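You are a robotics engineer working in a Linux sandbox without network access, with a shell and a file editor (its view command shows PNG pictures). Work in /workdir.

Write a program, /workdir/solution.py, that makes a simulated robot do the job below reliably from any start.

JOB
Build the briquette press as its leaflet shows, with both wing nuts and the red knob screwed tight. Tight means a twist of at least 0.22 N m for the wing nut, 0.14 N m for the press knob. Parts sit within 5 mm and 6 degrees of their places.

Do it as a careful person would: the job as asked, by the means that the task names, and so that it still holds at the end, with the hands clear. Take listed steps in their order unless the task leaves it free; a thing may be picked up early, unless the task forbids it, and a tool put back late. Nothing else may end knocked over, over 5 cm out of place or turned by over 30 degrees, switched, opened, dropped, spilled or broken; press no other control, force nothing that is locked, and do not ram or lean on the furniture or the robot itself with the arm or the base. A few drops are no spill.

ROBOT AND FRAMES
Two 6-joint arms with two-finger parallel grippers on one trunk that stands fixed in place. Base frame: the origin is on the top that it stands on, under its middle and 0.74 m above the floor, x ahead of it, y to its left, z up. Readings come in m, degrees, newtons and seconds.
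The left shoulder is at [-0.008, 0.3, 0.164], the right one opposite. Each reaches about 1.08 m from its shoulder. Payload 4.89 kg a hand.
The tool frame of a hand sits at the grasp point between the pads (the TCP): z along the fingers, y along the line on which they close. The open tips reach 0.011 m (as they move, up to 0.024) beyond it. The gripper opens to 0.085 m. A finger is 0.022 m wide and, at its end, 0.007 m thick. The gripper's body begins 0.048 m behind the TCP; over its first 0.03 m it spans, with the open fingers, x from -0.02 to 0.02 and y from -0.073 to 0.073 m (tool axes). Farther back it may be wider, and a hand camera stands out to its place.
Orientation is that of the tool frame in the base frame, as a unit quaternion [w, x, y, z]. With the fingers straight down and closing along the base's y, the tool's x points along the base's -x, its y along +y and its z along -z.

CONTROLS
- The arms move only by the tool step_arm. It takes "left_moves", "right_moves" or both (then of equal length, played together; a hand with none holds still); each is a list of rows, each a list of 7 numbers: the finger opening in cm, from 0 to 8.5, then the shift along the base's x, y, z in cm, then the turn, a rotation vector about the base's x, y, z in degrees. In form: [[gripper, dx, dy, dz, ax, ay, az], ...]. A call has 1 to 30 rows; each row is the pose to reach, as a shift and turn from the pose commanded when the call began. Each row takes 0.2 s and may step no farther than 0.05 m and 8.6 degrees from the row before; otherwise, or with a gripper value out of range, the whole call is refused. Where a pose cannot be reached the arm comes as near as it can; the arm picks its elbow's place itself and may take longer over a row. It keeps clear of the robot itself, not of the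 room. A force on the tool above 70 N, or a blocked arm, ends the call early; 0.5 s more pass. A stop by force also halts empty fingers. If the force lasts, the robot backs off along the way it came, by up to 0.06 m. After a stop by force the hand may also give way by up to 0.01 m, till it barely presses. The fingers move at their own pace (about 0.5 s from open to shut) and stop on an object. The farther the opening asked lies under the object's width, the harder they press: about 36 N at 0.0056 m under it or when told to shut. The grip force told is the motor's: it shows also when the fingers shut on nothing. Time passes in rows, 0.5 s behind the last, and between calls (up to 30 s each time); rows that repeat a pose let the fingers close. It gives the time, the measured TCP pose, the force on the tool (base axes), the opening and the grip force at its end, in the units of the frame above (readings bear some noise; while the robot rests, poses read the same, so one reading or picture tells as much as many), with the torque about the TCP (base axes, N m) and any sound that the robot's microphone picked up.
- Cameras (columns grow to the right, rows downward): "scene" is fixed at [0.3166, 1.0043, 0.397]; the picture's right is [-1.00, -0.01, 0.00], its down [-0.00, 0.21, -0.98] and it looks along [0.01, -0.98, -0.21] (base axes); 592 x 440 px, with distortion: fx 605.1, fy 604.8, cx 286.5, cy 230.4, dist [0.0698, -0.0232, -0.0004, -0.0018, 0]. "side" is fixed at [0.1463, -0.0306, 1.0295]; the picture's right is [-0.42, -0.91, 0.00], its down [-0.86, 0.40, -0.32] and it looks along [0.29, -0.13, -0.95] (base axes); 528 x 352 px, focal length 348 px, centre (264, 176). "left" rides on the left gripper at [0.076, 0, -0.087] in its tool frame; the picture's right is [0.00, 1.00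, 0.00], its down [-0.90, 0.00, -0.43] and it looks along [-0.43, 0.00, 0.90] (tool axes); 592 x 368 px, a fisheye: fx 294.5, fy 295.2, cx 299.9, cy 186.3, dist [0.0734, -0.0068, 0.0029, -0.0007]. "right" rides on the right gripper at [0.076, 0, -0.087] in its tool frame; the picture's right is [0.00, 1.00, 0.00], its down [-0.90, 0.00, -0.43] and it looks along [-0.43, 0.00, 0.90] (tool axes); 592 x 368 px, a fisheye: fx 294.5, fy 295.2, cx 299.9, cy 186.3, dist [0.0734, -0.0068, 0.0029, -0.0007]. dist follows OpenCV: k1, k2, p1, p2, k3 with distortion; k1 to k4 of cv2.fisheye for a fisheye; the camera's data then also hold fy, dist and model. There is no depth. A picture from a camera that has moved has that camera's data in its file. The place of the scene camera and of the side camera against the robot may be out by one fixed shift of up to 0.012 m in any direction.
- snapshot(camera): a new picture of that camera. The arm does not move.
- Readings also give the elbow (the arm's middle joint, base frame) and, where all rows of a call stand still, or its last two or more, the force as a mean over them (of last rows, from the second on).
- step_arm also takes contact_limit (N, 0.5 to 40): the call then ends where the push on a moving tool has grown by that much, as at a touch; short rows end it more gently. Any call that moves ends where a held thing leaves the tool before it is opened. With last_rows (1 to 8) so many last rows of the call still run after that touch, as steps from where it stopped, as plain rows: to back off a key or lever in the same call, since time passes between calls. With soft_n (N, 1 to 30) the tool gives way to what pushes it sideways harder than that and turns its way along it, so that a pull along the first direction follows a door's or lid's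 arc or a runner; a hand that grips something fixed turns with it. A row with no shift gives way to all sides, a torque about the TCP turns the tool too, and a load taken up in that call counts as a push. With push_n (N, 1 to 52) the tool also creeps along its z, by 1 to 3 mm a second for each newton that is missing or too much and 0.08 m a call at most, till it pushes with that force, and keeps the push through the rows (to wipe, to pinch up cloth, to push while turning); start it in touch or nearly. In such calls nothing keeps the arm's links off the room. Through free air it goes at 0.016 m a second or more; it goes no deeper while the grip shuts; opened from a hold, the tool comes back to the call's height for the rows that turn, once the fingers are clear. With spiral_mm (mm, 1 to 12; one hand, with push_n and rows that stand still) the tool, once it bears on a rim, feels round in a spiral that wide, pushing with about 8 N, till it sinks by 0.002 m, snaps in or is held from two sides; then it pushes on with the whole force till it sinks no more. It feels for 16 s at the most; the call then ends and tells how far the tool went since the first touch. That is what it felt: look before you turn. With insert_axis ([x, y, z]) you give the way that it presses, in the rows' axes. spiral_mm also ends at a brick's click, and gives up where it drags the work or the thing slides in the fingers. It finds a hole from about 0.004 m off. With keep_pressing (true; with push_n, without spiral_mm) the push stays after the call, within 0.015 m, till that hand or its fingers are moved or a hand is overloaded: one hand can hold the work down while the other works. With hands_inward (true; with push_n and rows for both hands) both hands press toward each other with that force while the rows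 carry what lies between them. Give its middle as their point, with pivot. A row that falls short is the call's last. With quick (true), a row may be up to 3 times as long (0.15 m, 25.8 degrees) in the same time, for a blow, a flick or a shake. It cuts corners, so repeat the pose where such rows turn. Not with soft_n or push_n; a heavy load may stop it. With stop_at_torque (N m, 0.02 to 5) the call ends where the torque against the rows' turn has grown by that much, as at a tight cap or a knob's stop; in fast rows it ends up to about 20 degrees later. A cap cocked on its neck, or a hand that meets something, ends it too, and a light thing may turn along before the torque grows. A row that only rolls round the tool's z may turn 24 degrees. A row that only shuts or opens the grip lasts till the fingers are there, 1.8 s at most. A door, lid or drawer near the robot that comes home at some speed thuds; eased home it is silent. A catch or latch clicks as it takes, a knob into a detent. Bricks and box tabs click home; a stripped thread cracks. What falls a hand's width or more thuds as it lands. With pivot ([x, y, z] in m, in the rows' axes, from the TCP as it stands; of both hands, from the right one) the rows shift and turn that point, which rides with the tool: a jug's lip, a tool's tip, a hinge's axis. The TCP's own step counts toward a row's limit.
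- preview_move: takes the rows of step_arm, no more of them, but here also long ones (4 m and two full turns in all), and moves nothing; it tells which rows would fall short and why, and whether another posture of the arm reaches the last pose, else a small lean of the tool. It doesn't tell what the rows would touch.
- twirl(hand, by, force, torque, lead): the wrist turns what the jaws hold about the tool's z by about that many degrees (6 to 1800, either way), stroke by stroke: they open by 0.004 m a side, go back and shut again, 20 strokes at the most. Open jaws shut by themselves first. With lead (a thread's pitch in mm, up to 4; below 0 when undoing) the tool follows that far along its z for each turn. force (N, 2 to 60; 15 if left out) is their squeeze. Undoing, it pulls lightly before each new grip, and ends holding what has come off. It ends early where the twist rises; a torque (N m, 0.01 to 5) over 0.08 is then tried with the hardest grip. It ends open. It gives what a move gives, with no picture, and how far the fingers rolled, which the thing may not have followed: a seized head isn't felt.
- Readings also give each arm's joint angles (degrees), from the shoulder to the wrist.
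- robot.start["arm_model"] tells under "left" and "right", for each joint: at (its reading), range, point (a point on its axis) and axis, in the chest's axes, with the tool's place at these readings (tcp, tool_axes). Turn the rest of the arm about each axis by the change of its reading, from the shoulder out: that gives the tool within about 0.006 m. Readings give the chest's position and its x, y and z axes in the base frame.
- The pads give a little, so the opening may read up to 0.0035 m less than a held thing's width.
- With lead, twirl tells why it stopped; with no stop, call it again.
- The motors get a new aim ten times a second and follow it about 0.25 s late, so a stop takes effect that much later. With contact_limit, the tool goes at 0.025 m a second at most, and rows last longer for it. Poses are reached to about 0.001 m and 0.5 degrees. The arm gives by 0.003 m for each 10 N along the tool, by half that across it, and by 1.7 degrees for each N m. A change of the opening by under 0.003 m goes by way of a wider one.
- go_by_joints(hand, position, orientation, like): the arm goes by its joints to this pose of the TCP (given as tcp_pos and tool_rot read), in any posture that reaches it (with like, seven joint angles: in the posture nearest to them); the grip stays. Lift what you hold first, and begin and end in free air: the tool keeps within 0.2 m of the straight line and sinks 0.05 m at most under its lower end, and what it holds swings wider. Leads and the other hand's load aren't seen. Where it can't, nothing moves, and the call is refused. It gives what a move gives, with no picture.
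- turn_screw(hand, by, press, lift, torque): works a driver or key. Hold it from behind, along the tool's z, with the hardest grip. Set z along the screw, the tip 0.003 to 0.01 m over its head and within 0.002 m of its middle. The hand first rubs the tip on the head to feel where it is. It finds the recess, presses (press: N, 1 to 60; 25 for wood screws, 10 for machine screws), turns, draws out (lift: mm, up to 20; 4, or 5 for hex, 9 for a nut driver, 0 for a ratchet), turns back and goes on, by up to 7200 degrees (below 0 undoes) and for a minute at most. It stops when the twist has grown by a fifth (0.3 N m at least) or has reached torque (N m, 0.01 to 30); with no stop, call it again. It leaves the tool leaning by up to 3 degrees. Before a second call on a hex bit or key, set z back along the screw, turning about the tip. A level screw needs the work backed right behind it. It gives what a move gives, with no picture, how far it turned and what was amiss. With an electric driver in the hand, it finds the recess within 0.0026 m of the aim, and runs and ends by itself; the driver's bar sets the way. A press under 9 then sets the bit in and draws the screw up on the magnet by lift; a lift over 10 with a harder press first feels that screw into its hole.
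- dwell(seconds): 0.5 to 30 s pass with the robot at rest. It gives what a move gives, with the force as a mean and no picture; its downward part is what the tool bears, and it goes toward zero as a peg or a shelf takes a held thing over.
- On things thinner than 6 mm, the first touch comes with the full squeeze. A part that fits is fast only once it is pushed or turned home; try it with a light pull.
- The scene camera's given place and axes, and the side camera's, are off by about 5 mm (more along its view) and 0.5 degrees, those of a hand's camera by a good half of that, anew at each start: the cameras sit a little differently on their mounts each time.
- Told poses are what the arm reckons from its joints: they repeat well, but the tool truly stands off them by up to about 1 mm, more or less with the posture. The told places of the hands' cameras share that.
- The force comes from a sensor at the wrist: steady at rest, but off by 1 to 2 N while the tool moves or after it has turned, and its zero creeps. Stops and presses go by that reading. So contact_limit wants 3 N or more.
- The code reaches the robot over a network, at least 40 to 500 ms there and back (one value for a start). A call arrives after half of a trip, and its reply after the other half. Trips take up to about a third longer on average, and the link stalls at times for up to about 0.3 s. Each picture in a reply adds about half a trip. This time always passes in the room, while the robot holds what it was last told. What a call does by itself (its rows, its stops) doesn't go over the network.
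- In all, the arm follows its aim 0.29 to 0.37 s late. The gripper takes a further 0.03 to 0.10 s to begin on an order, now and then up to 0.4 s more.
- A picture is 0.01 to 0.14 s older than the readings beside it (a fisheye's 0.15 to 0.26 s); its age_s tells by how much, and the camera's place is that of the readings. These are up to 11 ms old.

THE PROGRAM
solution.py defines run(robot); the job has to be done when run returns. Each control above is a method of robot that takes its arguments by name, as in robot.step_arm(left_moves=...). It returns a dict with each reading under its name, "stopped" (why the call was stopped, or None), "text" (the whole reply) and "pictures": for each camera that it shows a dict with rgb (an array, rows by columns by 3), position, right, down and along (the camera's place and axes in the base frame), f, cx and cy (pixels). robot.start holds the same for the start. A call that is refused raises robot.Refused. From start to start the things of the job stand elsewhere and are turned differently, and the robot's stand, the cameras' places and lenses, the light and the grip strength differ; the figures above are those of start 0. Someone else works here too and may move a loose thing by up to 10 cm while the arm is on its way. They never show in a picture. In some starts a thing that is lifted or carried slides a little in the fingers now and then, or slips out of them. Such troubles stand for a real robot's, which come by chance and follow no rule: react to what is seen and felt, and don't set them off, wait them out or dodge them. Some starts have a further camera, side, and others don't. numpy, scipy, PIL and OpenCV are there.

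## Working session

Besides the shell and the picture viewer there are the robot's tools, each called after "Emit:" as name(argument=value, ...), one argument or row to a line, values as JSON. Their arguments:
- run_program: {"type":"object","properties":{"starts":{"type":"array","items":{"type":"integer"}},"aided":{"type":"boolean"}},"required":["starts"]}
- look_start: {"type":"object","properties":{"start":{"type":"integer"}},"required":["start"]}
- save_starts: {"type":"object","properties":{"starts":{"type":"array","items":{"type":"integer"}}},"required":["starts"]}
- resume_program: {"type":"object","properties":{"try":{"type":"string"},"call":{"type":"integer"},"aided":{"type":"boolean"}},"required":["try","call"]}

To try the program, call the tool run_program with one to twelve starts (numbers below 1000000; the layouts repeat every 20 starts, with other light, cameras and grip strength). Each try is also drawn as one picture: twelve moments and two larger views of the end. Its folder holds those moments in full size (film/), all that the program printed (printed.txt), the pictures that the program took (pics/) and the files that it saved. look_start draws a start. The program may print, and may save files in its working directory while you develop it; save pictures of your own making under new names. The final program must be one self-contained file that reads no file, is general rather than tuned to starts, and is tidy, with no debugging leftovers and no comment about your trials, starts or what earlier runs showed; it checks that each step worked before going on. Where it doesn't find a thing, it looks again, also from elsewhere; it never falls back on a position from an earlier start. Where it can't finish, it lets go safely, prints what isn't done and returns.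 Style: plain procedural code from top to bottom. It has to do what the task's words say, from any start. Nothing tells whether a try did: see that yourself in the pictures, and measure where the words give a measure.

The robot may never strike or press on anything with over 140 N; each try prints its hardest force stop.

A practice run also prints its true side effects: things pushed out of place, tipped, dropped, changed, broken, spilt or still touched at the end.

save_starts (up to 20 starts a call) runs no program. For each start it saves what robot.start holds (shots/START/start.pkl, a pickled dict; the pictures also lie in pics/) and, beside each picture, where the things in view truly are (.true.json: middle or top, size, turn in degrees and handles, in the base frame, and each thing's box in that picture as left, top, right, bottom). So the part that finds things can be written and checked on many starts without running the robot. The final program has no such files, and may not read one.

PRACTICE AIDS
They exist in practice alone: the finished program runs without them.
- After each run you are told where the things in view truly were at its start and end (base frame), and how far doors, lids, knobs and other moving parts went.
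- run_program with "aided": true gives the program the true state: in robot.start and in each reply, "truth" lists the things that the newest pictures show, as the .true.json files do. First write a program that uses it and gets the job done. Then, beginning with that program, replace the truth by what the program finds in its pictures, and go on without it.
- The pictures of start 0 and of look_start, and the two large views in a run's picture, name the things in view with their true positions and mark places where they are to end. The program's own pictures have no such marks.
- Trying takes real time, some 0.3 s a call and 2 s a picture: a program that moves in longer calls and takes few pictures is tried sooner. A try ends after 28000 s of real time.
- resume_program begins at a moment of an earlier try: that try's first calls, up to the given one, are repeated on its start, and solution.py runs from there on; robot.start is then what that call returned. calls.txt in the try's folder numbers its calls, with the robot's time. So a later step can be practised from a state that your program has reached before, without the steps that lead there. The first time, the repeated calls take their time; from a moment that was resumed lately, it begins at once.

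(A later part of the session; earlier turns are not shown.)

View /workdir/v/lasts_037.png

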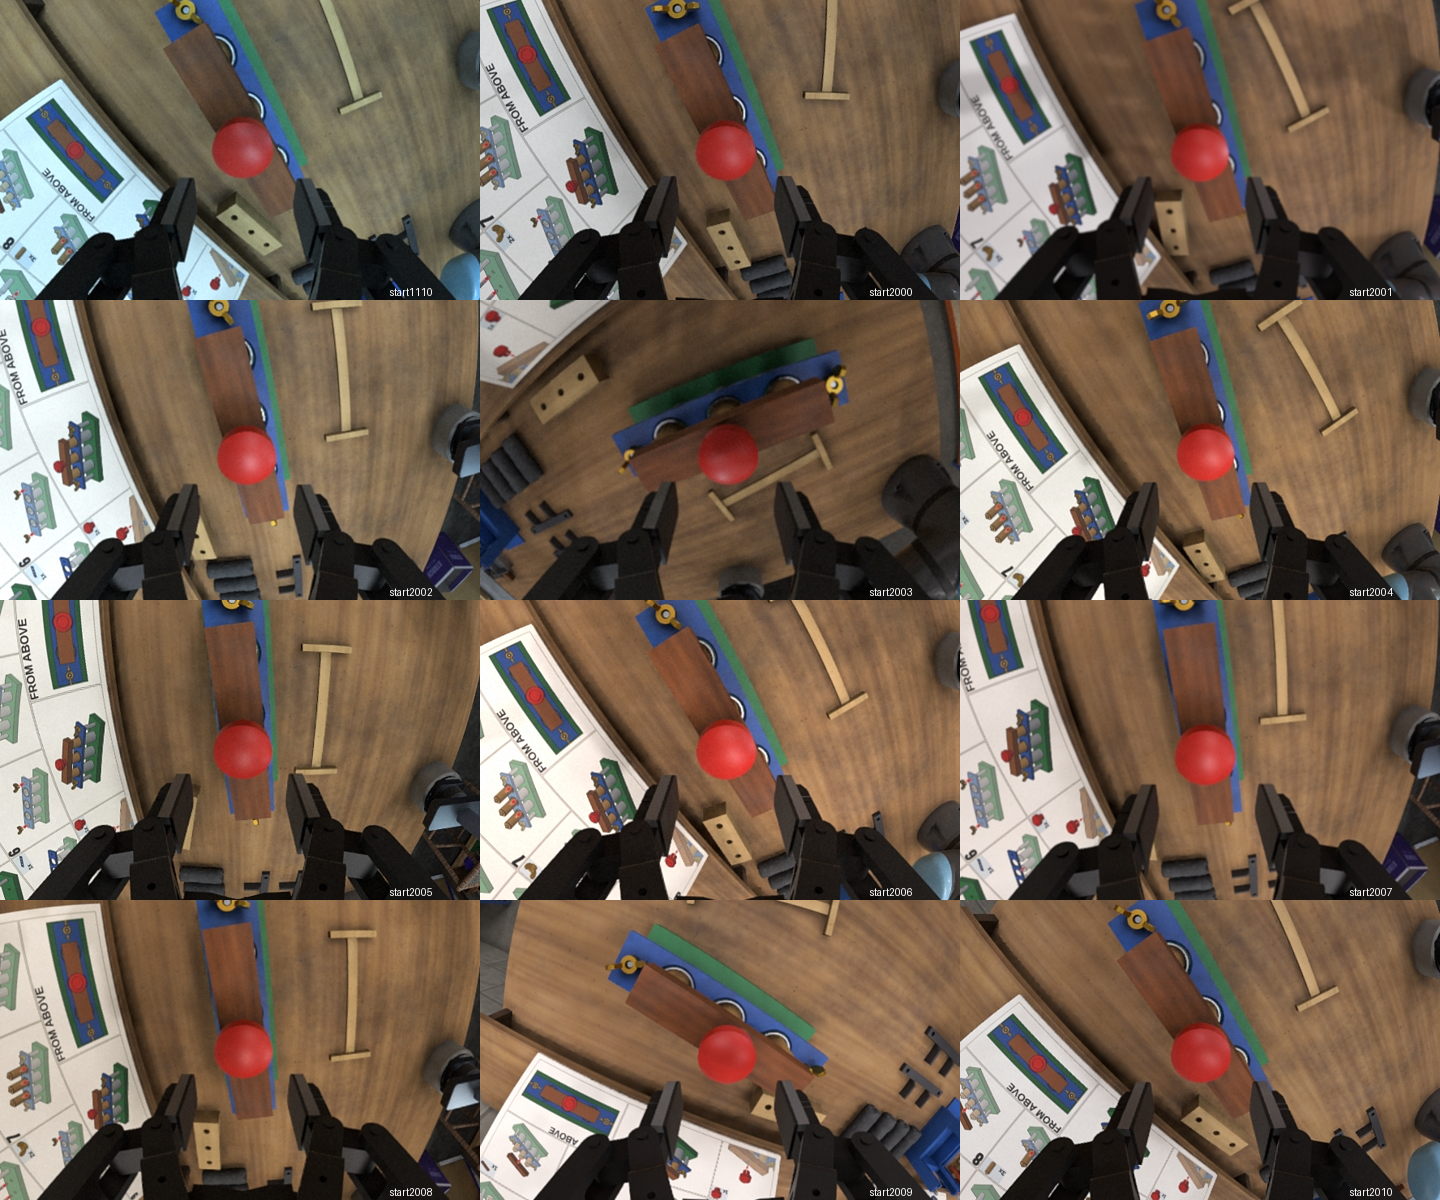

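Emit:
run_program(
  starts=[2011,2012,2013,2014,2015,2016,2017,2018,2019,31427,52865,77702],
)

```text
start 2011: the program ran to its end; ended at 1510 s after 626 calls; force stops 0; side effects: none; picture: runs/038_start2011/film.png
truly, at the start (base frame, m): press base middle [0.358, -0.143, 0.054], turned -89.0 degrees; core pin middle [0.526, 0.155, 0.055], turned -112.0 degrees; ejector disc middle [0.158, -0.043, 0.008], turned -108.0 degrees; press pipe middle [0.325, 0.119, 0.038], turned -78.0 degrees; hollow plunger middle [0.482, -0.295, 0.056], turned -71.0 degrees; core pin middle [0.51, 0.114, 0.055], turned -112.0 degrees; ejector disc middle [0.232, 0.008, 0.008], turned -78.0 degrees; press pipe middle [0.394, 0.039, 0.038], turned -74.0 degrees; hollow plunger middle [0.379, -0.439, 0.056], turned -65.0 degrees; core pin middle [0.493, 0.073, 0.055], turned -112.0 degrees; ejector disc middle [0.408, 0.102, 0.008], turned -106.0 degrees; press pipe middle [0.39, 0.171, 0.038], turned -97.0 degrees; hollow plunger middle [0.509, -0.399, 0.056], turned -119.0 degrees; guide plate middle [0.256, -0.169, 0.017], turned -91.0 degrees; press bar middle [0.495, -0.14, 0.016], turned -73.0 degrees; wing nut middle [0.171, -0.309, 0.013], turned -37.0 degrees
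truly, at the end (base frame, m): press base middle [0.357, -0.143, 0.054], turned -89.0 degrees; core pin middle [0.357, -0.08, 0.054], turned -120.0 degrees; ejector disc middle [0.358, -0.08, 0.032], turned -150.0 degrees; press pipe middle [0.358, -0.143, 0.062], turned -111.0 degrees; hollow plunger middle [0.357, -0.079, 0.096], turned -83.0 degrees; core pin middle [0.358, -0.143, 0.054], turned -130.0 degrees; ejector disc middle [0.358, -0.208, 0.032], turned -75.0 degrees; press pipe middle [0.358, -0.208, 0.062], turned -96.0 degrees; hollow plunger middle [0.357, -0.143, 0.096], turned 105.0 degrees; core pin middle [0.358, -0.207, 0.054], turned -124.0 degrees; ejector disc middle [0.357, -0.143, 0.032], turned -128.0 degrees; press pipe middle [0.358, -0.079, 0.062], turned -116.0 degrees; hollow plunger middle [0.359, -0.208, 0.096], turned 99.0 degrees; guide plate middle [0.358, -0.144, 0.094], turned -90.0 degrees; press bar middle [0.358, -0.144, 0.156], turned -90.0 degrees; wing nut middle [0.359, -0.257, 0.112], turned -64.0 degrees
Trouble with a disc: the fingers did not close on it.
Trouble with a plunger: it left the fingers.
Trouble with a plunger: it does not go down onto its seat.
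Trouble putting it back: the arm fell short.
The press is built, with both wing nuts and the knob tight.

start 2012: the program ran to its end; ended at 976 s after 482 calls; force stops 0; side effects: none; picture: runs/038_start2012/film.png
truly, at the start (base frame, m): press base middle [0.395, -0.11, 0.054], turned -89.0 degrees; core pin middle [0.524, 0.146, 0.055], turned -96.0 degrees; ejector disc middle [0.259, 0.07, 0.008], turned -95.0 degrees; press pipe middle [0.35, 0.131, 0.038], turned -105.0 degrees; hollow plunger middle [0.414, -0.319, 0.056], turned -99.0 degrees; core pin middle [0.52, 0.102, 0.055], turned -96.0 degrees; ejector disc middle [0.247, 0.16, 0.008], turned -83.0 degrees; press pipe middle [0.451, 0.093, 0.038], turned -93.0 degrees; hollow plunger middle [0.402, -0.415, 0.056], turned -60.0 degrees; core pin middle [0.515, 0.058, 0.055], turned -96.0 degrees; ejector disc middle [0.369, 0.065, 0.008], turned -90.0 degrees; press pipe middle [0.418, 0.158, 0.038], turned -94.0 degrees; hollow plunger middle [0.504, -0.417, 0.056], turned -82.0 degrees; guide plate middle [0.261, -0.119, 0.017], turned -100.0 degrees; press bar middle [0.513, -0.224, 0.016], turned -76.0 degrees; wing nut middle [0.143, -0.306, 0.013], turned -99.0 degrees
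truly, at the end (base frame, m): press base middle [0.395, -0.111, 0.054], turned -89.0 degrees; core pin middle [0.394, -0.046, 0.054], turned -100.0 degrees; ejector disc middle [0.395, -0.11, 0.032], turned -124.0 degrees; press pipe middle [0.395, -0.111, 0.062], turned -134.0 degrees; hollow plunger middle [0.392, -0.046, 0.096], turned -77.0 degrees; core pin middle [0.395, -0.11, 0.054], turned -109.0 degrees; press pipe middle [0.397, -0.175, 0.062], turned -93.0 degrees; hollow plunger middle [0.396, -0.111, 0.096], turned -19.0 degrees; core pin middle [0.397, -0.175, 0.054], turned -109.0 degrees; ejector disc middle [0.396, -0.174, 0.032], turned -109.0 degrees; press pipe middle [0.394, -0.047, 0.062], turned -114.0 degrees; hollow plunger middle [0.397, -0.176, 0.096], turned -36.0 degrees; guide plate middle [0.395, -0.111, 0.094], turned -89.0 degrees; press bar middle [0.395, -0.111, 0.156], turned -87.0 degrees; wing nut middle [0.398, -0.225, 0.112], turned -83.0 degrees; wing nut middle [0.393, 0.003, 0.112], turned -66.0 degrees
The press is built, with both wing nuts and the knob tight.

start 2013: the program ran to its end; ended at 1044 s after 484 calls; force stops 0; side effects: none; picture: runs/038_start2013/film.png
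truly, at the start (base frame, m): press base middle [0.393, -0.137, 0.054], turned -87.0 degrees; core pin middle [0.506, 0.132, 0.055], turned -80.0 degrees; ejector disc middle [0.241, 0.037, 0.008], turned -82.0 degrees; press pipe middle [0.341, 0.171, 0.038], turned -117.0 degrees; hollow plunger middle [0.505, -0.275, 0.056], turned -64.0 degrees; core pin middle [0.514, 0.089, 0.055], turned -80.0 degrees; ejector disc middle [0.174, 0.047, 0.008], turned -69.0 degrees; press pipe middle [0.431, 0.052, 0.038], turned -75.0 degrees; hollow plunger middle [0.44, -0.322, 0.056], turned -53.0 degrees; core pin middle [0.522, 0.046, 0.055], turned -80.0 degrees; ejector disc middle [0.364, 0.054, 0.008], turned -90.0 degrees; press pipe middle [0.439, 0.143, 0.038], turned -107.0 degrees; hollow plunger middle [0.417, -0.453, 0.056], turned -93.0 degrees; guide plate middle [0.245, -0.135, 0.017], turned -75.0 degrees; press bar middle [0.506, -0.125, 0.016], turned -79.0 degrees; wing nut middle [0.193, -0.309, 0.013], turned -92.0 degrees
truly, at the end (base frame, m): press base middle [0.392, -0.138, 0.054], turned -87.0 degrees; core pin middle [0.389, -0.074, 0.054], turned -88.0 degrees; ejector disc middle [0.392, -0.138, 0.032], turned -123.0 degrees; press pipe middle [0.389, -0.073, 0.062], turned -146.0 degrees; hollow plunger middle [0.387, -0.073, 0.096], turned -79.0 degrees; core pin middle [0.392, -0.138, 0.054], turned -87.0 degrees; ejector disc middle [0.389, -0.074, 0.032], turned -106.0 degrees; press pipe middle [0.396, -0.201, 0.062], turned -70.0 degrees; hollow plunger middle [0.393, -0.137, 0.096], turned -50.0 degrees; core pin middle [0.396, -0.202, 0.054], turned -97.0 degrees; ejector disc middle [0.395, -0.201, 0.032], turned -90.0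 degrees; press pipe middle [0.393, -0.138, 0.062], turned -135.0 degrees; hollow plunger middle [0.398, -0.201, 0.096], turned -54.0 degrees; guide plate middle [0.393, -0.137, 0.094], turned -87.0 degrees; press bar middle [0.393, -0.137, 0.156], turned -86.0 degrees; wing nut middle [0.398, -0.252, 0.112], turned -63.0 degrees
The press is built, with both wing nuts and the knob tight.

start 2014: the program ran to its end; ended at 1037 s after 492 calls; force stops 0; side effects: none; picture: runs/038_start2014/film.png
truly, at the start (base frame, m): press base middle [0.399, -0.112, 0.054], turned -91.0 degrees; core pin middle [0.513, 0.095, 0.055], turned -108.0 degrees; ejector disc middle [0.185, 0.062, 0.008], turned -97.0 degrees; press pipe middle [0.337, 0.162, 0.038], turned -80.0 degrees; hollow plunger middle [0.32, -0.228, 0.056], turned -86.0 degrees; core pin middle [0.5, 0.053, 0.055], turned -108.0 degrees; ejector disc middle [0.241, 0.148, 0.008], turned -87.0 degrees; press pipe middle [0.412, 0.085, 0.038], turned -99.0 degrees; hollow plunger middle [0.487, -0.307, 0.056], turned -64.0 degrees; core pin middle [0.487, 0.012, 0.055], turned -108.0 degrees; ejector disc middle [0.3, 0.097, 0.008], turned -84.0 degrees; press pipe middle [0.459, 0.17, 0.038], turned -83.0 degrees; hollow plunger middle [0.407, -0.401, 0.056], turned -53.0 degrees; guide plate middle [0.222, -0.143, 0.017], turned -93.0 degrees; press bar middle [0.514, -0.13, 0.016], turned -83.0 degrees; wing nut middle [0.275, -0.355, 0.013], turned -88.0 degrees
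truly, at the end (base frame, m): press base middle [0.399, -0.113, 0.054], turned -91.0 degrees; core pin middle [0.399, -0.048, 0.054], turned -112.0 degrees; ejector disc middle [0.398, -0.113, 0.032], turned -137.0 degrees; press pipe middle [0.399, -0.113, 0.062], turned -111.0 degrees; hollow plunger middle [0.399, -0.047, 0.096], turned -81.0 degrees; core pin middle [0.398, -0.112, 0.054], turned -111.0 degrees; ejector disc middle [0.4, -0.048, 0.032], turned -120.0 degrees; press pipe middle [0.398, -0.176, 0.062], turned -99.0 degrees; hollow plunger middle [0.399, -0.112, 0.096], turned -15.0 degrees; core pin middle [0.398, -0.176, 0.054], turned -121.0 degrees; ejector disc middle [0.397, -0.177, 0.032], turned -96.0 degrees; press pipe middle [0.4, -0.047, 0.062], turned -96.0 degrees; hollow plunger middle [0.399, -0.176, 0.096], turned 44.0 degrees; guide plate middle [0.399, -0.112, 0.094], turned -91.0 degrees; press bar middle [0.398, -0.112, 0.156], turned -90.0 degrees; wing nut middle [0.4, 0.001, 0.112], turned -119.0 degrees
The press is built, with both wing nuts and the knob tight.

start 2015: the program ran to its end; ended at 999 s after 506 calls; force stops 0; side effects: none; picture: runs/038_start2015/film.png
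truly, at the start (base frame, m): press base middle [0.364, -0.17, 0.054], turned -92.0 degrees; core pin middle [0.538, 0.119, 0.055], turned -105.0 degrees; ejector disc middle [0.198, 0.041, 0.008], turned -109.0 degrees; press pipe middle [0.332, 0.174, 0.038], turned -70.0 degrees; hollow plunger middle [0.417, -0.34, 0.056], turned -91.0 degrees; core pin middle [0.526, 0.077, 0.055], turned -105.0 degrees; ejector disc middle [0.231, 0.15, 0.008], turned -92.0 degrees; press pipe middle [0.43, 0.086, 0.038], turned -84.0 degrees; hollow plunger middle [0.41, -0.464, 0.056], turned -89.0 degrees; core pin middle [0.515, 0.035, 0.055], turned -105.0 degrees; ejector disc middle [0.337, 0.038, 0.008], turned -129.0 degrees; press pipe middle [0.448, 0.171, 0.038], turned -101.0 degrees; hollow plunger middle [0.493, -0.334, 0.056], turned -62.0 degrees; guide plate middle [0.235, -0.154, 0.017], turned -84.0 degrees; press bar middle [0.511, -0.2, 0.016], turned -99.0 degrees; wing nut middle [0.289, -0.338, 0.013], turned -77.0 degrees
truly, at the end (base frame, m): press base middle [0.364, -0.17, 0.054], turned -92.0 degrees; core pin middle [0.366, -0.106, 0.054], turned -111.0 degrees; ejector disc middle [0.364, -0.17, 0.032], turned -151.0 degrees; press pipe middle [0.364, -0.17, 0.062], turned -112.0 degrees; hollow plunger middle [0.365, -0.104, 0.096], turned -99.0 degrees; core pin middle [0.364, -0.17, 0.054], turned -121.0 degrees; ejector disc middle [0.366, -0.105, 0.032], turned -148.0 degrees; press pipe middle [0.362, -0.233, 0.062], turned -115.0 degrees; hollow plunger middle [0.364, -0.234, 0.096], turned 8.0 degrees; core pin middle [0.362, -0.234, 0.054], turned -122.0 degrees; ejector disc middle [0.361, -0.233, 0.032], turned 169.0 degrees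; press pipe middle [0.367, -0.105, 0.062], turned -136.0 degrees; hollow plunger middle [0.365, -0.171, 0.096], turned -30.0 degrees; guide plate middle [0.364, -0.169, 0.094], turned -92.0 degrees; press bar middle [0.364, -0.17, 0.156], turned -90.0 degrees; wing nut middle [0.367, -0.056, 0.112], turned -120.0 degrees
Trouble with a nut: a part is not where it was seen before.
The press is built, with both wing nuts and the knob tight.

start 2016: the program ran to its end; ended at 1360 s after 587 calls; force stops 0; side effects: none; picture: runs/038_start2016/film.png
truly, at the start (base frame, m): press base middle [0.393, -0.112, 0.054], turned -85.0 degrees; core pin middle [0.529, 0.161, 0.055], turned -93.0 degrees; ejector disc middle [0.197, 0.047, 0.008], turned -111.0 degrees; press pipe middle [0.349, 0.121, 0.038], turned -86.0 degrees; hollow plunger middle [0.477, -0.313, 0.056], turned -59.0 degrees; core pin middle [0.527, 0.117, 0.055], turned -93.0 degrees; ejector disc middle [0.135, 0.068, 0.008], turned -71.0 degrees; press pipe middle [0.499, -0.001, 0.038], turned -75.0 degrees; hollow plunger middle [0.374, -0.449, 0.056], turned -75.0 degrees; core pin middle [0.525, 0.073, 0.055], turned -93.0 degrees; ejector disc middle [0.283, 0.078, 0.008], turned -85.0 degrees; press pipe middle [0.415, 0.175, 0.038], turned -86.0 degrees; hollow plunger middle [0.382, -0.319, 0.056], turned -54.0 degrees; guide plate middle [0.25, -0.146, 0.017], turned -79.0 degrees; press bar middle [0.53, -0.173, 0.016], turned -88.0 degrees; wing nut middle [0.215, -0.321, 0.013], turned -88.0 degrees
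truly, at the end (base frame, m): press base middle [0.393, -0.112, 0.054], turned -85.0 degrees; ejector disc middle [0.393, -0.112, 0.032], turned -145.0 degrees; press pipe middle [0.393, -0.111, 0.062], turned -111.0 degrees; hollow plunger middle [0.393, -0.111, 0.096], turned -55.0 degrees; ejector disc middle [0.388, -0.047, 0.032], turned -107.0 degrees; press pipe middle [0.399, -0.175, 0.062], turned -90.0 degrees; hollow plunger middle [0.399, -0.175, 0.096], turned -33.0 degrees; core pin middle [0.399, -0.175, 0.054], turned -106.0 degrees; ejector disc middle [0.398, -0.176, 0.032], turned -156.0 degrees; press pipe middle [0.388, -0.048, 0.062], turned -101.0 degrees; hollow plunger middle [0.388, -0.047, 0.096], turned -50.0 degrees; guide plate middle [0.394, -0.112, 0.094], turned -84.0 degrees; press bar middle [0.393, -0.111, 0.156], turned -86.0 degrees; wing nut middle [0.382, 0.002, 0.112], turned -78.0 degrees; wing nut middle [0.404, -0.225, 0.112], turned -58.0 degrees; press knob middle [0.393, -0.111, 0.18], turned 152.0 degrees
Trouble with a nut: it left the fingers.
Trouble with a plunger: it left the fingers.
Trouble with a plunger: it does not go down onto its seat.
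The press is built, with both wing nuts and the knob tight.

start 2017: the program ran to its end; ended at 1552 s after 580 calls; force stops 0; side effects: none; picture: runs/038_start2017/film.png
truly, at the start (base frame, m): press base middle [0.398, -0.129, 0.054], turned -84.0 degrees; core pin middle [0.539, 0.095, 0.055], turned -109.0 degrees; ejector disc middle [0.26, 0.049, 0.008], turned -98.0 degrees; press pipe middle [0.312, 0.115, 0.038], turned -94.0 degrees; hollow plunger middle [0.494, -0.313, 0.056], turned -109.0 degrees; core pin middle [0.525, 0.054, 0.055], turned -109.0 degrees; ejector disc middle [0.2, 0.074, 0.008], turned -67.0 degrees; press pipe middle [0.421, 0.08, 0.038], turned -65.0 degrees; hollow plunger middle [0.396, -0.399, 0.056], turned -76.0 degrees; core pin middle [0.511, 0.012, 0.055], turned -109.0 degrees; ejector disc middle [0.325, 0.059, 0.008], turned -90.0 degrees; press pipe middle [0.358, 0.186, 0.038], turned -93.0 degrees; hollow plunger middle [0.451, -0.457, 0.056], turned -95.0 degrees; guide plate middle [0.224, -0.12, 0.017], turned -120.0 degrees; press bar middle [0.505, -0.138, 0.016], turned -91.0 degrees; wing nut middle [0.18, -0.314, 0.013], turned -44.0 degrees
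truly, at the end (base frame, m): press base middle [0.398, -0.129, 0.054], turned -84.0 degrees; ejector disc middle [0.397, -0.129, 0.032], turned -131.0 degrees; press pipe middle [0.398, -0.129, 0.062], turned -128.0 degrees; hollow plunger middle [0.391, -0.065, 0.096], turned -113.0 degrees; core pin middle [0.398, -0.129, 0.054], turned -114.0 degrees; ejector disc middle [0.391, -0.065, 0.032], turned -101.0 degrees; press pipe middle [0.405, -0.192, 0.062], turned -58.0 degrees; hollow plunger middle [0.397, -0.129, 0.096], turned -56.0 degrees; core pin middle [0.404, -0.192, 0.054], turned -125.0 degrees; ejector disc middle [0.404, -0.192, 0.032], turned -120.0 degrees; press pipe middle [0.392, -0.065, 0.062], turned -116.0 degrees; hollow plunger middle [0.404, -0.192, 0.096], turned -19.0 degrees; guide plate middle [0.397, -0.128, 0.094], turned -84.0 degrees; press bar middle [0.574, -0.178, 0.016], turned -90.0 degrees; wing nut middle [0.409, -0.242, 0.112], turned -58.0 degrees; wing nut middle [0.386, -0.015, 0.112], turned -26.0 degrees
Trouble with a bar: the fingers did not close on it.
Trouble with a bar: none is in sight.
Trouble with a bar: none is in sight.
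Trouble with a bar: none is in sight.
Trouble with a bar: none is in sight.
Trouble with a bar: none is in sight.
Trouble with a bar: none is in sight.
Not fitted: bar, knob

start 2018: the program ran to its end; ended at 1006 s after 517 calls; force stops 0; side effects: none; picture: runs/038_start2018/film.png
truly, at the start (base frame, m): press base middle [0.377, -0.155, 0.054], turned -95.0 degrees; core pin middle [0.512, 0.089, 0.055], turned -98.0 degrees; ejector disc middle [0.156, -0.032, 0.008], turned -91.0 degrees; press pipe middle [0.333, 0.12, 0.038], turned -89.0 degrees; hollow plunger middle [0.422, -0.338, 0.056], turned -104.0 degrees; core pin middle [0.506, 0.045, 0.055], turned -98.0 degrees; ejector disc middle [0.24, 0.043, 0.008], turned -56.0 degrees; press pipe middle [0.413, 0.058, 0.038], turned -100.0 degrees; hollow plunger middle [0.35, -0.455, 0.056], turned -82.0 degrees; core pin middle [0.5, 0.002, 0.055], turned -98.0 degrees; ejector disc middle [0.323, 0.036, 0.008], turned -71.0 degrees; press pipe middle [0.446, 0.162, 0.038], turned -57.0 degrees; hollow plunger middle [0.49, -0.292, 0.056], turned -59.0 degrees; guide plate middle [0.237, -0.143, 0.017], turned -89.0 degrees; press bar middle [0.5, -0.155, 0.016], turned -104.0 degrees; wing nut middle [0.249, -0.321, 0.013], turned -97.0 degrees
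truly, at the end (base frame, m): press base middle [0.377, -0.155, 0.054], turned -95.0 degrees; core pin middle [0.383, -0.091, 0.054], turned -106.0 degrees; ejector disc middle [0.384, -0.09, 0.032], turned -131.0 degrees; press pipe middle [0.378, -0.154, 0.062], turned -124.0 degrees; hollow plunger middle [0.378, -0.154, 0.096], turned -99.0 degrees; core pin middle [0.377, -0.155, 0.054], turned -105.0 degrees; ejector disc middle [0.378, -0.155, 0.032], turned -93.0 degrees; press pipe middle [0.372, -0.219, 0.062], turned -95.0 degrees; hollow plunger middle [0.373, -0.219, 0.096], turned 16.0 degrees; core pin middle [0.372, -0.219, 0.054], turned -115.0 degrees; ejector disc middle [0.372, -0.218, 0.032], turned -75.0 degrees; press pipe middle [0.385, -0.09, 0.062], turned -73.0 degrees; hollow plunger middle [0.383, -0.091, 0.096], turned -66.0 degrees; guide plate middle [0.378, -0.154, 0.094], turned -95.0 degrees; press bar middle [0.378, -0.155, 0.156], turned -96.0 degrees; wing nut middle [0.387, -0.041, 0.112], turned -76.0 degrees
The press is built, with both wing nuts and the knob tight.

start 2019: the program ran to its end; ended at 1072 s after 477 calls; force stops 0; side effects: none; picture: runs/038_start2019/film.png
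truly, at the start (base frame, m): press base middle [0.381, -0.133, 0.054], turned -92.0 degrees; core pin middle [0.535, 0.138, 0.055], turned -102.0 degrees; ejector disc middle [0.267, 0.03, 0.008], turned -68.0 degrees; press pipe middle [0.34, 0.127, 0.038], turned -96.0 degrees; hollow plunger middle [0.493, -0.274, 0.056], turned -89.0 degrees; core pin middle [0.525, 0.095, 0.055], turned -102.0 degrees; ejector disc middle [0.214, 0.161, 0.008], turned -56.0 degrees; press pipe middle [0.413, 0.057, 0.038], turned -86.0 degrees; hollow plunger middle [0.431, -0.315, 0.056], turned -84.0 degrees; core pin middle [0.516, 0.052, 0.055], turned -102.0 degrees; ejector disc middle [0.341, 0.049, 0.008], turned -68.0 degrees; press pipe middle [0.453, 0.16, 0.038], turned -92.0 degrees; hollow plunger middle [0.406, -0.396, 0.056], turned -93.0 degrees; guide plate middle [0.269, -0.167, 0.017], turned -91.0 degrees; press bar middle [0.497, -0.106, 0.016], turned -81.0 degrees; wing nut middle [0.346, -0.42, 0.013], turned -83.0 degrees
truly, at the end (base frame, m): press base middle [0.38, -0.133, 0.054], turned -92.0 degrees; core pin middle [0.383, -0.069, 0.054], turned -113.0 degrees; ejector disc middle [0.378, -0.197, 0.032], turned -120.0 degrees; press pipe middle [0.381, -0.133, 0.062], turned -128.0 degrees; hollow plunger middle [0.383, -0.069, 0.096], turned -54.0 degrees; core pin middle [0.38, -0.133, 0.054], turned -112.0 degrees; ejector disc middle [0.383, -0.069, 0.032], turned -93.0 degrees; press pipe middle [0.377, -0.197, 0.062], turned -112.0 degrees; hollow plunger middle [0.379, -0.133, 0.096], turned -176.0 degrees; core pin middle [0.378, -0.196, 0.054], turned -122.0 degrees; ejector disc middle [0.381, -0.133, 0.032], turned -90.0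 degrees; press pipe middle [0.383, -0.068, 0.062], turned -115.0 degrees; hollow plunger middle [0.377, -0.197, 0.096], turned 29.0 degrees; guide plate middle [0.38, -0.133, 0.094], turned -93.0 degrees; press bar middle [0.38, -0.133, 0.156], turned -94.0 degrees; wing nut middle [0.375, -0.247, 0.112], turned -51.0 degrees
The press is built, with both wing nuts and the knob tight.

start 31427: the program ran to its end; ended at 958 s after 481 calls; force stops 0; side effects: none; picture: runs/038_start31427/film.png
truly, at the start (base frame, m): press base middle [0.372, -0.109, 0.054], turned -90.0 degrees; core pin middle [0.532, 0.155, 0.055], turned -99.0 degrees; ejector disc middle [0.169, -0.063, 0.008], turned -127.0 degrees; press pipe middle [0.324, 0.138, 0.038], turned -114.0 degrees; hollow plunger middle [0.482, -0.3, 0.056], turned -81.0 degrees; core pin middle [0.525, 0.112, 0.055], turned -99.0 degrees; ejector disc middle [0.129, 0.079, 0.008], turned -106.0 degrees; press pipe middle [0.413, 0.089, 0.038], turned -85.0 degrees; hollow plunger middle [0.504, -0.448, 0.056], turned -60.0 degrees; core pin middle [0.517, 0.068, 0.055], turned -99.0 degrees; ejector disc middle [0.277, 0.023, 0.008], turned -113.0 degrees; press pipe middle [0.43, 0.155, 0.038], turned -89.0 degrees; hollow plunger middle [0.394, -0.443, 0.056], turned -114.0 degrees; guide plate middle [0.257, -0.155, 0.017], turned -92.0 degrees; press bar middle [0.515, -0.089, 0.016], turned -80.0 degrees; wing nut middle [0.154, -0.28, 0.013], turned -63.0 degrees
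truly, at the end (base frame, m): press base middle [0.372, -0.109, 0.054], turned -90.0 degrees; core pin middle [0.373, -0.045, 0.054], turned -101.0 degrees; ejector disc middle [0.373, -0.11, 0.032], turned -155.0 degrees; press pipe middle [0.373, -0.11, 0.062], turned -145.0 degrees; hollow plunger middle [0.374, -0.045, 0.096], turned -115.0 degrees; core pin middle [0.372, -0.109, 0.054], turned -110.0 degrees; ejector disc middle [0.373, -0.045, 0.032], turned -136.0 degrees; press pipe middle [0.371, -0.173, 0.062], turned -116.0 degrees; hollow plunger middle [0.373, -0.173, 0.096], turned -13.0 degrees; core pin middle [0.372, -0.174, 0.054], turned -110.0 degrees; ejector disc middle [0.371, -0.174, 0.032], turned -101.0 degrees; press pipe middle [0.374, -0.045, 0.062], turned -102.0 degrees; hollow plunger middle [0.373, -0.108, 0.096], turned -54.0 degrees; guide plate middle [0.372, -0.109, 0.094], turned -91.0 degrees; press bar middle [0.373, -0.109, 0.156], turned -92.0 degrees; wing nut middle [0.373, 0.005, 0.112], turned -58.0 degrees
The press is built, with both wing nuts and the knob tight.

start 52865: the program ran to its end; ended at 1032 s after 507 calls; force stops 0; side effects: none; picture: runs/038_start52865/film.png
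truly, at the start (base frame, m): press base middle [0.38, -0.155, 0.054], turned -84.0 degrees; core pin middle [0.498, 0.105, 0.055], turned -103.0 degrees; ejector disc middle [0.161, 0.003, 0.008], turned -54.0 degrees; press pipe middle [0.311, 0.162, 0.038], turned -93.0 degrees; hollow plunger middle [0.396, -0.343, 0.056], turned -87.0 degrees; core pin middle [0.489, 0.062, 0.055], turned -103.0 degrees; ejector disc middle [0.188, 0.132, 0.008], turned -110.0 degrees; press pipe middle [0.402, 0.066, 0.038], turned -98.0 degrees; hollow plunger middle [0.403, -0.428, 0.056], turned -79.0 degrees; core pin middle [0.479, 0.019, 0.055], turned -103.0 degrees; ejector disc middle [0.247, 0.072, 0.008], turned -98.0 degrees; press pipe middle [0.392, 0.131, 0.038], turned -75.0 degrees; hollow plunger middle [0.509, -0.436, 0.056], turned -62.0 degrees; guide plate middle [0.262, -0.13, 0.017], turned -88.0 degrees; press bar middle [0.501, -0.229, 0.016], turned -75.0 degrees; wing nut middle [0.22, -0.345, 0.013], turned -47.0 degrees
truly, at the end (base frame, m): press base middle [0.379, -0.155, 0.054], turned -84.0 degrees; core pin middle [0.373, -0.091, 0.054], turned -116.0 degrees; ejector disc middle [0.386, -0.219, 0.032], turned -68.0 degrees; press pipe middle [0.373, -0.091, 0.062], turned -121.0 degrees; hollow plunger middle [0.372, -0.091, 0.096], turned -120.0 degrees; core pin middle [0.38, -0.155, 0.054], turned -114.0 degrees; ejector disc middle [0.374, -0.091, 0.032], turned -144.0 degrees; press pipe middle [0.386, -0.219, 0.062], turned -111.0 degrees; hollow plunger middle [0.38, -0.156, 0.096], turned -62.0 degrees; core pin middle [0.386, -0.219, 0.054], turned -124.0 degrees; ejector disc middle [0.38, -0.156, 0.032], turned -134.0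 degrees; press pipe middle [0.38, -0.155, 0.062], turned -100.0 degrees; hollow plunger middle [0.388, -0.219, 0.096], turned -9.0 degrees; guide plate middle [0.38, -0.154, 0.094], turned -84.0 degrees; press bar middle [0.38, -0.155, 0.156], turned -84.0 degrees; wing nut middle [0.368, -0.042, 0.112], turned -58.0 degrees
The press is built, with both wing nuts and the knob tight.

start 77702: the program ran to its end; ended at 894 s after 483 calls; force stops 0; side effects: none; picture: runs/038_start77702/film.png
truly, at the start (base frame, m): press base middle [0.373, -0.11, 0.054], turned -88.0 degrees; core pin middle [0.505, 0.152, 0.055], turned -90.0 degrees; ejector disc middle [0.177, 0.051, 0.008], turned -106.0 degrees; press pipe middle [0.352, 0.152, 0.038], turned -104.0 degrees; hollow plunger middle [0.323, -0.286, 0.056], turned -92.0 degrees; core pin middle [0.505, 0.108, 0.055], turned -90.0 degrees; ejector disc middle [0.231, 0.163, 0.008], turned -60.0 degrees; press pipe middle [0.498, -0.009, 0.038], turned -77.0 degrees; hollow plunger middle [0.347, -0.446, 0.056], turned -72.0 degrees; core pin middle [0.505, 0.064, 0.055], turned -90.0 degrees; ejector disc middle [0.424, 0.064, 0.008], turned -94.0 degrees; press pipe middle [0.418, 0.126, 0.038], turned -95.0 degrees; hollow plunger middle [0.382, -0.299, 0.056], turned -108.0 degrees; guide plate middle [0.227, -0.125, 0.017], turned -89.0 degrees; press bar middle [0.513, -0.177, 0.016], turned -79.0 degrees; wing nut middle [0.26, -0.335, 0.013], turned -61.0 degrees
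truly, at the end (base frame, m): press base middle [0.373, -0.11, 0.054], turned -88.0 degrees; core pin middle [0.37, -0.046, 0.054], turned -98.0 degrees; ejector disc middle [0.373, -0.11, 0.032], turned -143.0 degrees; press pipe middle [0.371, -0.045, 0.062], turned -123.0 degrees; hollow plunger middle [0.373, -0.11, 0.096], turned -30.0 degrees; core pin middle [0.373, -0.11, 0.054], turned -98.0 degrees; ejector disc middle [0.371, -0.046, 0.032], turned -86.0 degrees; press pipe middle [0.375, -0.174, 0.062], turned -72.0 degrees; hollow plunger middle [0.377, -0.175, 0.096], turned -14.0 degrees; core pin middle [0.375, -0.174, 0.054], turned -108.0 degrees; ejector disc middle [0.375, -0.175, 0.032], turned -120.0 degrees; press pipe middle [0.373, -0.11, 0.062], turned -92.0 degrees; hollow plunger middle [0.37, -0.046, 0.096], turned -102.0 degrees; guide plate middle [0.373, -0.11, 0.094], turned -88.0 degrees; press bar middle [0.374, -0.11, 0.156], turned -87.0 degrees; wing nut middle [0.377, -0.224, 0.112], turned -48.0 degrees
The press is built, with both wing nuts and the knob tight.
```

```bash
cd /workdir; cp -r src src_v038; cat show.py; cat dev.py; cat tail.py; cat t_replay.py; ls runs/038_start2017/pics/*.png | xargs -n1 basename | sort -n | tr '\n' ' '
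```

```text
# show.py RUN [crop=x0,y0,x1,y1] [s=scale] [raw] n n n
from dev import *
run=sys.argv[1];L,C=logged(run);crop=None;s=1;raw=False;ns=[];cols=2
for a in sys.argv[2:]:
    if a.startswith('crop='):crop=eval(a[5:])
    elif a.startswith('s='):s=eval(a[2:])
    elif a.startswith('c='):cols=eval(a[2:])
    elif a=='raw':raw=True
    else:ns.append(int(a))
O=[]
for n in ns:
    v,T=logview(run,L[n]);im=draw(v,[] if raw else T,s)
    if crop: im=im[int(crop[1]*s):int(crop[3]*s),int(crop[0]*s):int(crop[2]*s)].copy()
    cv2.putText(im,str(n),(5,15),0,.5,(0,255,255));O.append(im)
sheet(O,min(cols,len(O)))
import glob,pickle,time,sys
for f in sorted(glob.glob('/workdir/src/[1-8]_*.py')): exec(compile(open(f).read(),f,'exec'))
np.set_printoptions(suppress=True,precision=2,linewidth=200)
from layouts import truth
NAME={'base':'press base','pin':'core pin','disc':'ejector disc','pipe':'press pipe','plate':'guide plate','nut':'wing nut','plunger':'hollow plunger','bar':'press bar'}
def toolpose(r,h):
    q=r[h+'_tool_rot'];T=shift(*r[h+'_tcp_pos']);T[:3,:3]=Rotation.from_quat([*q[1:],q[0]]).as_matrix();return T
def load(run):
    V=[]
    for t,h,r in pickle.load(open(f'runs/{run}/shots.pkl','rb')):
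        v=make_view(r['pictures'][h],np.eye(4),hand_at(toolpose(r['state'],h),r['state'][h+'_width']));v['rgb']=r['pictures'][h]['rgb'];v['name']=h;V.append(v)
    return V
def draw(v,things,scale=2,hand=False):
    im=cv2.resize(v['rgb'][:,:,::-1],None,fx=scale,fy=scale,interpolation=cv2.INTER_CUBIC);im=(255*(im/255.)**.75).astype(np.uint8)
    for t in things:
        P=outline(t,v,without(things,t))[0]
        for x,y in (project(v,P)+.5)*scale-.5: cv2.circle(im,(int(round(x)),int(round(y))),1 if scale>2 else 0,(255,255,0),-1)
    if hand:
        for s in v['hand']['shape']['solids'][:7]:
            for e in s['edges']:
                for x,y in (project(v,apply(v['hand']['pose'],e[0]))+.5)*scale-.5: cv2.circle(im,(int(round(x)),int(round(y))),1,(0,255,0),-1)
    return im[::-1,::-1].copy()
def sheet(L,n,f='v/a.png'):
    L=list(L)
    while len(L)%n:L.append(L[0]*0)
    cv2.imwrite(f,np.vstack([np.hstack(L[j:j+n]) for j in range(0,len(L),n)]))
from PIL import Image
def logged(run):
    L,C=pickle.load(open(f'runs/{run}/log.pkl','rb'))
    F=sorted(glob.glob(f'runs/{run}/pics/*.png'),key=lambda f:int(f.split('/')[-1].split('_')[0]))[-len(L):]
    B={}
    for e,f in zip(L,F):
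        e['file']=f;k=f.split('_')[-1]
        if k not in B:B[k]=logview(run,e)[0]['bench']
        e['bench']=B[k]
    return {e['n']:e for e in L},C
def logview(run,e):
    rgb=AUG[0](np.array(Image.open(e['file']).convert('RGB')))
    v=make_view(dict(e['pic'],rgb=rgb),e['mount'],hand_at(e['tool'],e['width']),e.get('bench'));v['rgb']=rgb
    T=[dict(new_thing(k,p),seat=SEATS[s-1] if s and k!="base" else None) for k,p,s in e['things']]
    return v,T
AUG=[lambda x:x]


import pickle as _pk, time as _tm, traceback as _tb
np.set_printoptions(suppress=True, precision=1, linewidth=200)
_D = {"things": [], "pending": [], "n": 0, "log": [], "t": 0, "truth": [], "hand": None, "calls": []}
_NAME={'base':'press base','pin':'core pin','disc':'ejector disc','pipe':'press pipe','plate':'guide plate','nut':'wing nut','plunger':'hollow plunger','bar':'press bar'}
def _p(*a): _D.setdefault("f", open("log.txt", "w") if "f" not in _D else None); print("[%d %.0f]" % (_D["n"], _D["t"]), *a, file=_D["f"], flush=True)
def _flush():
    h = _D["hand"]
    for n, v, rgb, meta in _D["pending"]:
        T = list(_D["things"]) + ([h["load"]["part"]] if h["load"] else [])
        _D["log"].append(dict(meta, n=n, things=[(t["kind"], t["pose"], next((i + 1 for i, s in enumerate(SEATS) if s is t["seat"]), 0)) for t in T if t["kind"] != "clutter"], load=bool(h["load"])))
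    _D["pending"] = []
class _Robot:
    def __init__(s, r): s.r = r; s.start = r.start; s.Refused = r.Refused
    def __getattr__(s, k):
        def f(**kw):
            _flush()
            if _D["t"] > _D.get("limit", 2400) or _D["n"] > _D.get("calls_limit", 1100): raise RuntimeError("dev limit")
            try: r = getattr(s.r, k)(**kw)
            except s.Refused as e: _D["n"] += 1; _p("REFUSED", k, e); raise
            _D["n"] += 1; _D["t"] = r.get("clock", _D["t"]); _D["truth"] = r.get("truth", _D["truth"]); _D["last"] = r
            _D["calls"].append((_D["n"], k, kw, {a: b for a, b in r.items() if a not in ("pictures", "text")}))
            odd = {a[-5:]: str(b).split(";")[0] for a, b in r.items() if ("reach" in a and "every" not in a) or "short" in a or a == "heard"}
            if odd or (r["stopped"] and "as much as was asked" not in r["stopped"]): _p("   !", k, (r["stopped"] or "").split(";")[0][:110], odd)
            return r
        return f
def _wrap(name, after=None, before=None):
    g = globals()[name]
    def f(*a, **k):
        b = before(*a, **k) if before else None
        r = g(*a, **k)
        try:
            if after: after(r, b, *a, **k)
        except Exception as e: _p('hook failed', name, repr(e))
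        return r
    globals()[name] = f
def _d(A): return np.r_[A[:3, 3] * 1000, turn_between(np.eye(4), A)]
def _tr(t):
    c = [x for x in _D["truth"] if x["name"] == _NAME.get(t["kind"])]
    if not c: return ""
    x = min(c, key=lambda x: norm(np.array(x["centre"]) - middle_of(t)))
    return "truth-est %s tilt %s" % ((np.array(x["centre"]) - middle_of(t)) * 1000, x.get("tilt"))
def _look(v, b, hand):
    pic = _D["last"]["pictures"][hand["side"]]
    _D["hand"] = hand; _D["pending"].append((_D["n"], v, None, dict(pic={k: x for k, x in pic.items() if k != "rgb"}, tool=hand["tool"], width=hand["width"], mount=hand["mount"], truth=_D["truth"], grasp=hand["load"] and hand["load"]["grasp"])))
_wrap("look", _look)
_wrap("build_press", None, lambda hand, T: _D.__setitem__("things", T))
def _sv(T, b, hand): _p("survey", len(T), _d(hand[0]["mount"]), _d(hand[1]["mount"]), [t["kind"] for t in T] if len(T) != 22 else "")
_wrap("survey", _sv)
_wrap("take_hold", lambda r, b, plan, T: _p("picked", r, "w %.1f" % (plan["hand"]["width"] * 1000)))
_wrap("reach_for", None, lambda plan, o, T: _p("PICK", plan["hand"]["side"][0], plan["part"]["kind"], (middle_of(plan["part"]) * 1000).round(), "tilt %.0f lean %.0f cost %.1f w %.0f" % (tilt_of(plan["part"]["pose"]), tilt_of(plan["tool"] @ DOWN), plan["cost"], plan["width"] * 1000), "->", (middle_of({**plan["part"], "pose": plan["goal"]}) * 1000).round(), "%.0f/%.0f" % (tilt_of(plan["goal"]), tilt_of(plan["goal"] @ plan["grasp"] @ DOWN))))
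_wrap("find_fallen", lambda r, b, kind, V, T, *a: _p("  fallen", kind, len(V), "cpu %.0f" % (_tm.process_time() - b), *[x for t in r for x in ((middle_of(t) * 1000).round(), "tilt %.0f e %.0f lk %.2f" % (tilt_of(t["pose"]), t["evidence"], likeness(t, V, T)), _tr(t))]), lambda *a: _tm.process_time())
_wrap("pin_down", lambda r, b, t, V, T: len(V) == 1 and _p("  seen %.2f" % likeness(t, V, T), _d(inv(b) @ t["pose"]), _tr(t)), lambda t, V, T: t["pose"])
_wrap("check_load", lambda r, b, hand, v, T: _p("  in hand %.2f" % likeness(hand["load"]["part"], [v], T), _d(shift(*-inv(b)[:3, 3]) @ inv(hand["load"]["grasp"]) @ b @ shift(*inv(b)[:3, 3])), _tr(hand["load"]["part"])), lambda hand, v, T: hand["load"]["grasp"])
_wrap("follow_base", lambda r, b, V, T: _p("  base", r, "%.2f" % likeness(assembly(T)[0], V, T), _d(inv(b) @ assembly(T)[0]["pose"])[[0, 1, 5]]), lambda V, T: assembly(T)[0]["pose"])
_wrap("feel_down", lambda r, b, hand, *a, **k: _p("  down %.1f" % (r * 1000), "stop" if _D["last"]["stopped"] else "", _D["last"][hand["side"] + "_force"]))
_wrap("find_in_seat", lambda r, b, seat, V, T, *a: _p("  seated", len(V), *([("%.2f" % likeness(r[0], V, T)), _d(inv(place_of(seat, T)) @ r[0]["pose"]), _tr(r[0])] if r else ["NO %.2f" % _D["lk"]])))
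_wrap("forget_moved", lambda r, b, V, T: len(b) > len(T) and _p("  MOVED", [(t["kind"], middle_of(t) * 1000) for t in without(b, *T)]), lambda V, T: list(T))
_print = print
def print(*a, **k):
    _print(*a, **k)
    if "file" not in k: _p("SAY", *a)
_wrap("likeness", lambda r, *a, **k: _D.__setitem__("lk", r))
_wrap("tighten", lambda r, b, hand, *a: _p("  tighten", r, [c[3][hand["side"] + "_wrist_torque"][2] for c in _D["calls"][b:]], "z %.1f" % (hand["tool"][2, 3] * 1000)), lambda *a: len(_D["calls"]))
_wrap("start_thread", lambda r, b, hand, T: _p("  thread", r, "%.1f" % ((hand["tool"][2, 3] - b) * 1000), (_D["es"][:2] * 100).round()), lambda hand, T: hand["tool"][2, 3])
_wrap("edge_shares", lambda r, *a, **k: _D.__setitem__("es", r))
_wrap("follow_swaying", lambda r, b, V, T: [_p("  bar", _d(inv(place_of(t["seat"], T)) @ t["pose"]), _tr(t)) for t in of_kind(assembly(T), "bar")])
_run = run
def run(robot):
    try: _run(_Robot(robot))
    except Exception: print(_tb.format_exc()[-400:])
    finally:
        _flush(); _pk.dump((_D["log"], _D["calls"]), open("log.pkl", "wb")); print("t", _D["t"], "calls", _D["n"], "cpu %.0f" % _tm.process_time(), "MB", __import__("resource").getrusage(0).ru_maxrss // 1024)
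from t_plan import *
from t_tumble import setup
def chain(W,kind,steps=7):
    hand=new_hands(R);hand[0]['parked']=True;o=[];t0=time.process_time();seat=of_kind(open_seats(W),kind)[0]
    o.append(' '.join(f'{(middle_of(part)*1000).round()} t{tilt_of(part["pose"]):.0f}' for part in loose(W,kind)))
    for k in range(steps):
        p=plan_for(hand,seat,loose(W,kind),W)
        if p:o.append('FIT '+desc(p));break
        p=plan_laying_out(hand,loose(W,kind),W)
        if not p:o.append('STUCK');break
        part=p['part'];part['pose']=p['goal'];use(p);o.append(f'{part["kind"] if part["kind"]!=kind else "shift" if p["width"] else "drag"} {desc(p).split()[0]} w{p["width"]*1000:.0f}>{(middle_of(part)[:2]*1000).round()}t{tilt_of(part["pose"]):.0f}')
    else:o.append('LOOP')
    return 'cpu %.0f '%(time.process_time()-t0)+'|'.join(o)
def state(run,kind,ns):
    L,C=logged(run);V,T=setup(run,kind,ns,L,None);V=[logview(run,L[n])[0] for n in ns]
    c=np.mean([L[n]['tool'][:3,3] for n in ns],axis=0)*[1,1,0]
    T=[t for t in T if t['kind']!=kind or t['seat']];return T+find_fallen(kind,V,T,c,.12),V
if __name__=='__main__':
    for a in sys.argv[1:]:
        run,kind,ns=a.split(':');W,V=state(run,kind,eval(ns));print(a,chain(W,kind),flush=True)
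000_left.png 000_right.png 000_scene.png 000_side.png 002_left.png 005_left.png 007_left.png 010_left.png 012_left.png 018_right.png 020_right.png 023_right.png 026_right.png 028_right.png 031_right.png 033_right.png 036_right.png 038_right.png 041_right.png 046_right.png 054_right.png 061_right.png 066_right.png 073_right.png 079_right.png 084_right.png 091_right.png 097_right.png 102_right.png 108_right.png 114_right.png 119_right.png 125_right.png 131_right.png 135_right.png 141_right.png 147_right.png 152_right.png 157_right.png 163_right.png 167_right.png 173_right.png 179_right.png 183_right.png 189_right.png 194_right.png 199_right.png 207_right.png 209_right.png 211_right.png 215_right.png 217_right.png 219_right.png 221_right.png 223_right.png 226_right.png 228_right.png 230_right.png 232_right.png 234_right.png 238_right.png 240_right.png 242_right.png 246_right.png 248_right.png 250_right.png 252_right.png 254_right.png 256_right.png 258_right.png 261_right.png 263_right.png 265_right.png 268_right.png 270_right.png 272_right.png 274_right.png 277_right.png 280_right.png 282_right.png 285_right.png 287_right.png 289_right.png 292_right.png 294_right.png 296_right.png 298_right.png 300_right.png 302_right.png 304_right.png 310_right.png 315_right.png 317_right.png 322_right.png 324_right.png 332_right.png 340_left.png 346_left.png 433_left.png 438_left.png 443_left.png 451_left.png 456_left.png 522_left.png 526_left.png 531_left.png 536_left.png 544_right.png 549_right.png 554_right.png 558_right.png 563_right.png 569_right.png 572_right.png 574_right.png 576_right.png 579_right.png 581_right.png 583_right.png 585_right.png 587_right.png 589_right.png 591_right.png 593_right.png 595_right.png 598_right.png 600_right.png 602_right.png 604_right.png 606_right.png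 609_right.png 611_right.png 613_right.png 617_right.png 619_right.png 621_right.png 623_right.png 625_right.png 627_right.png 629_right.png 631_right.png 633_right.png 635_right.png 
```

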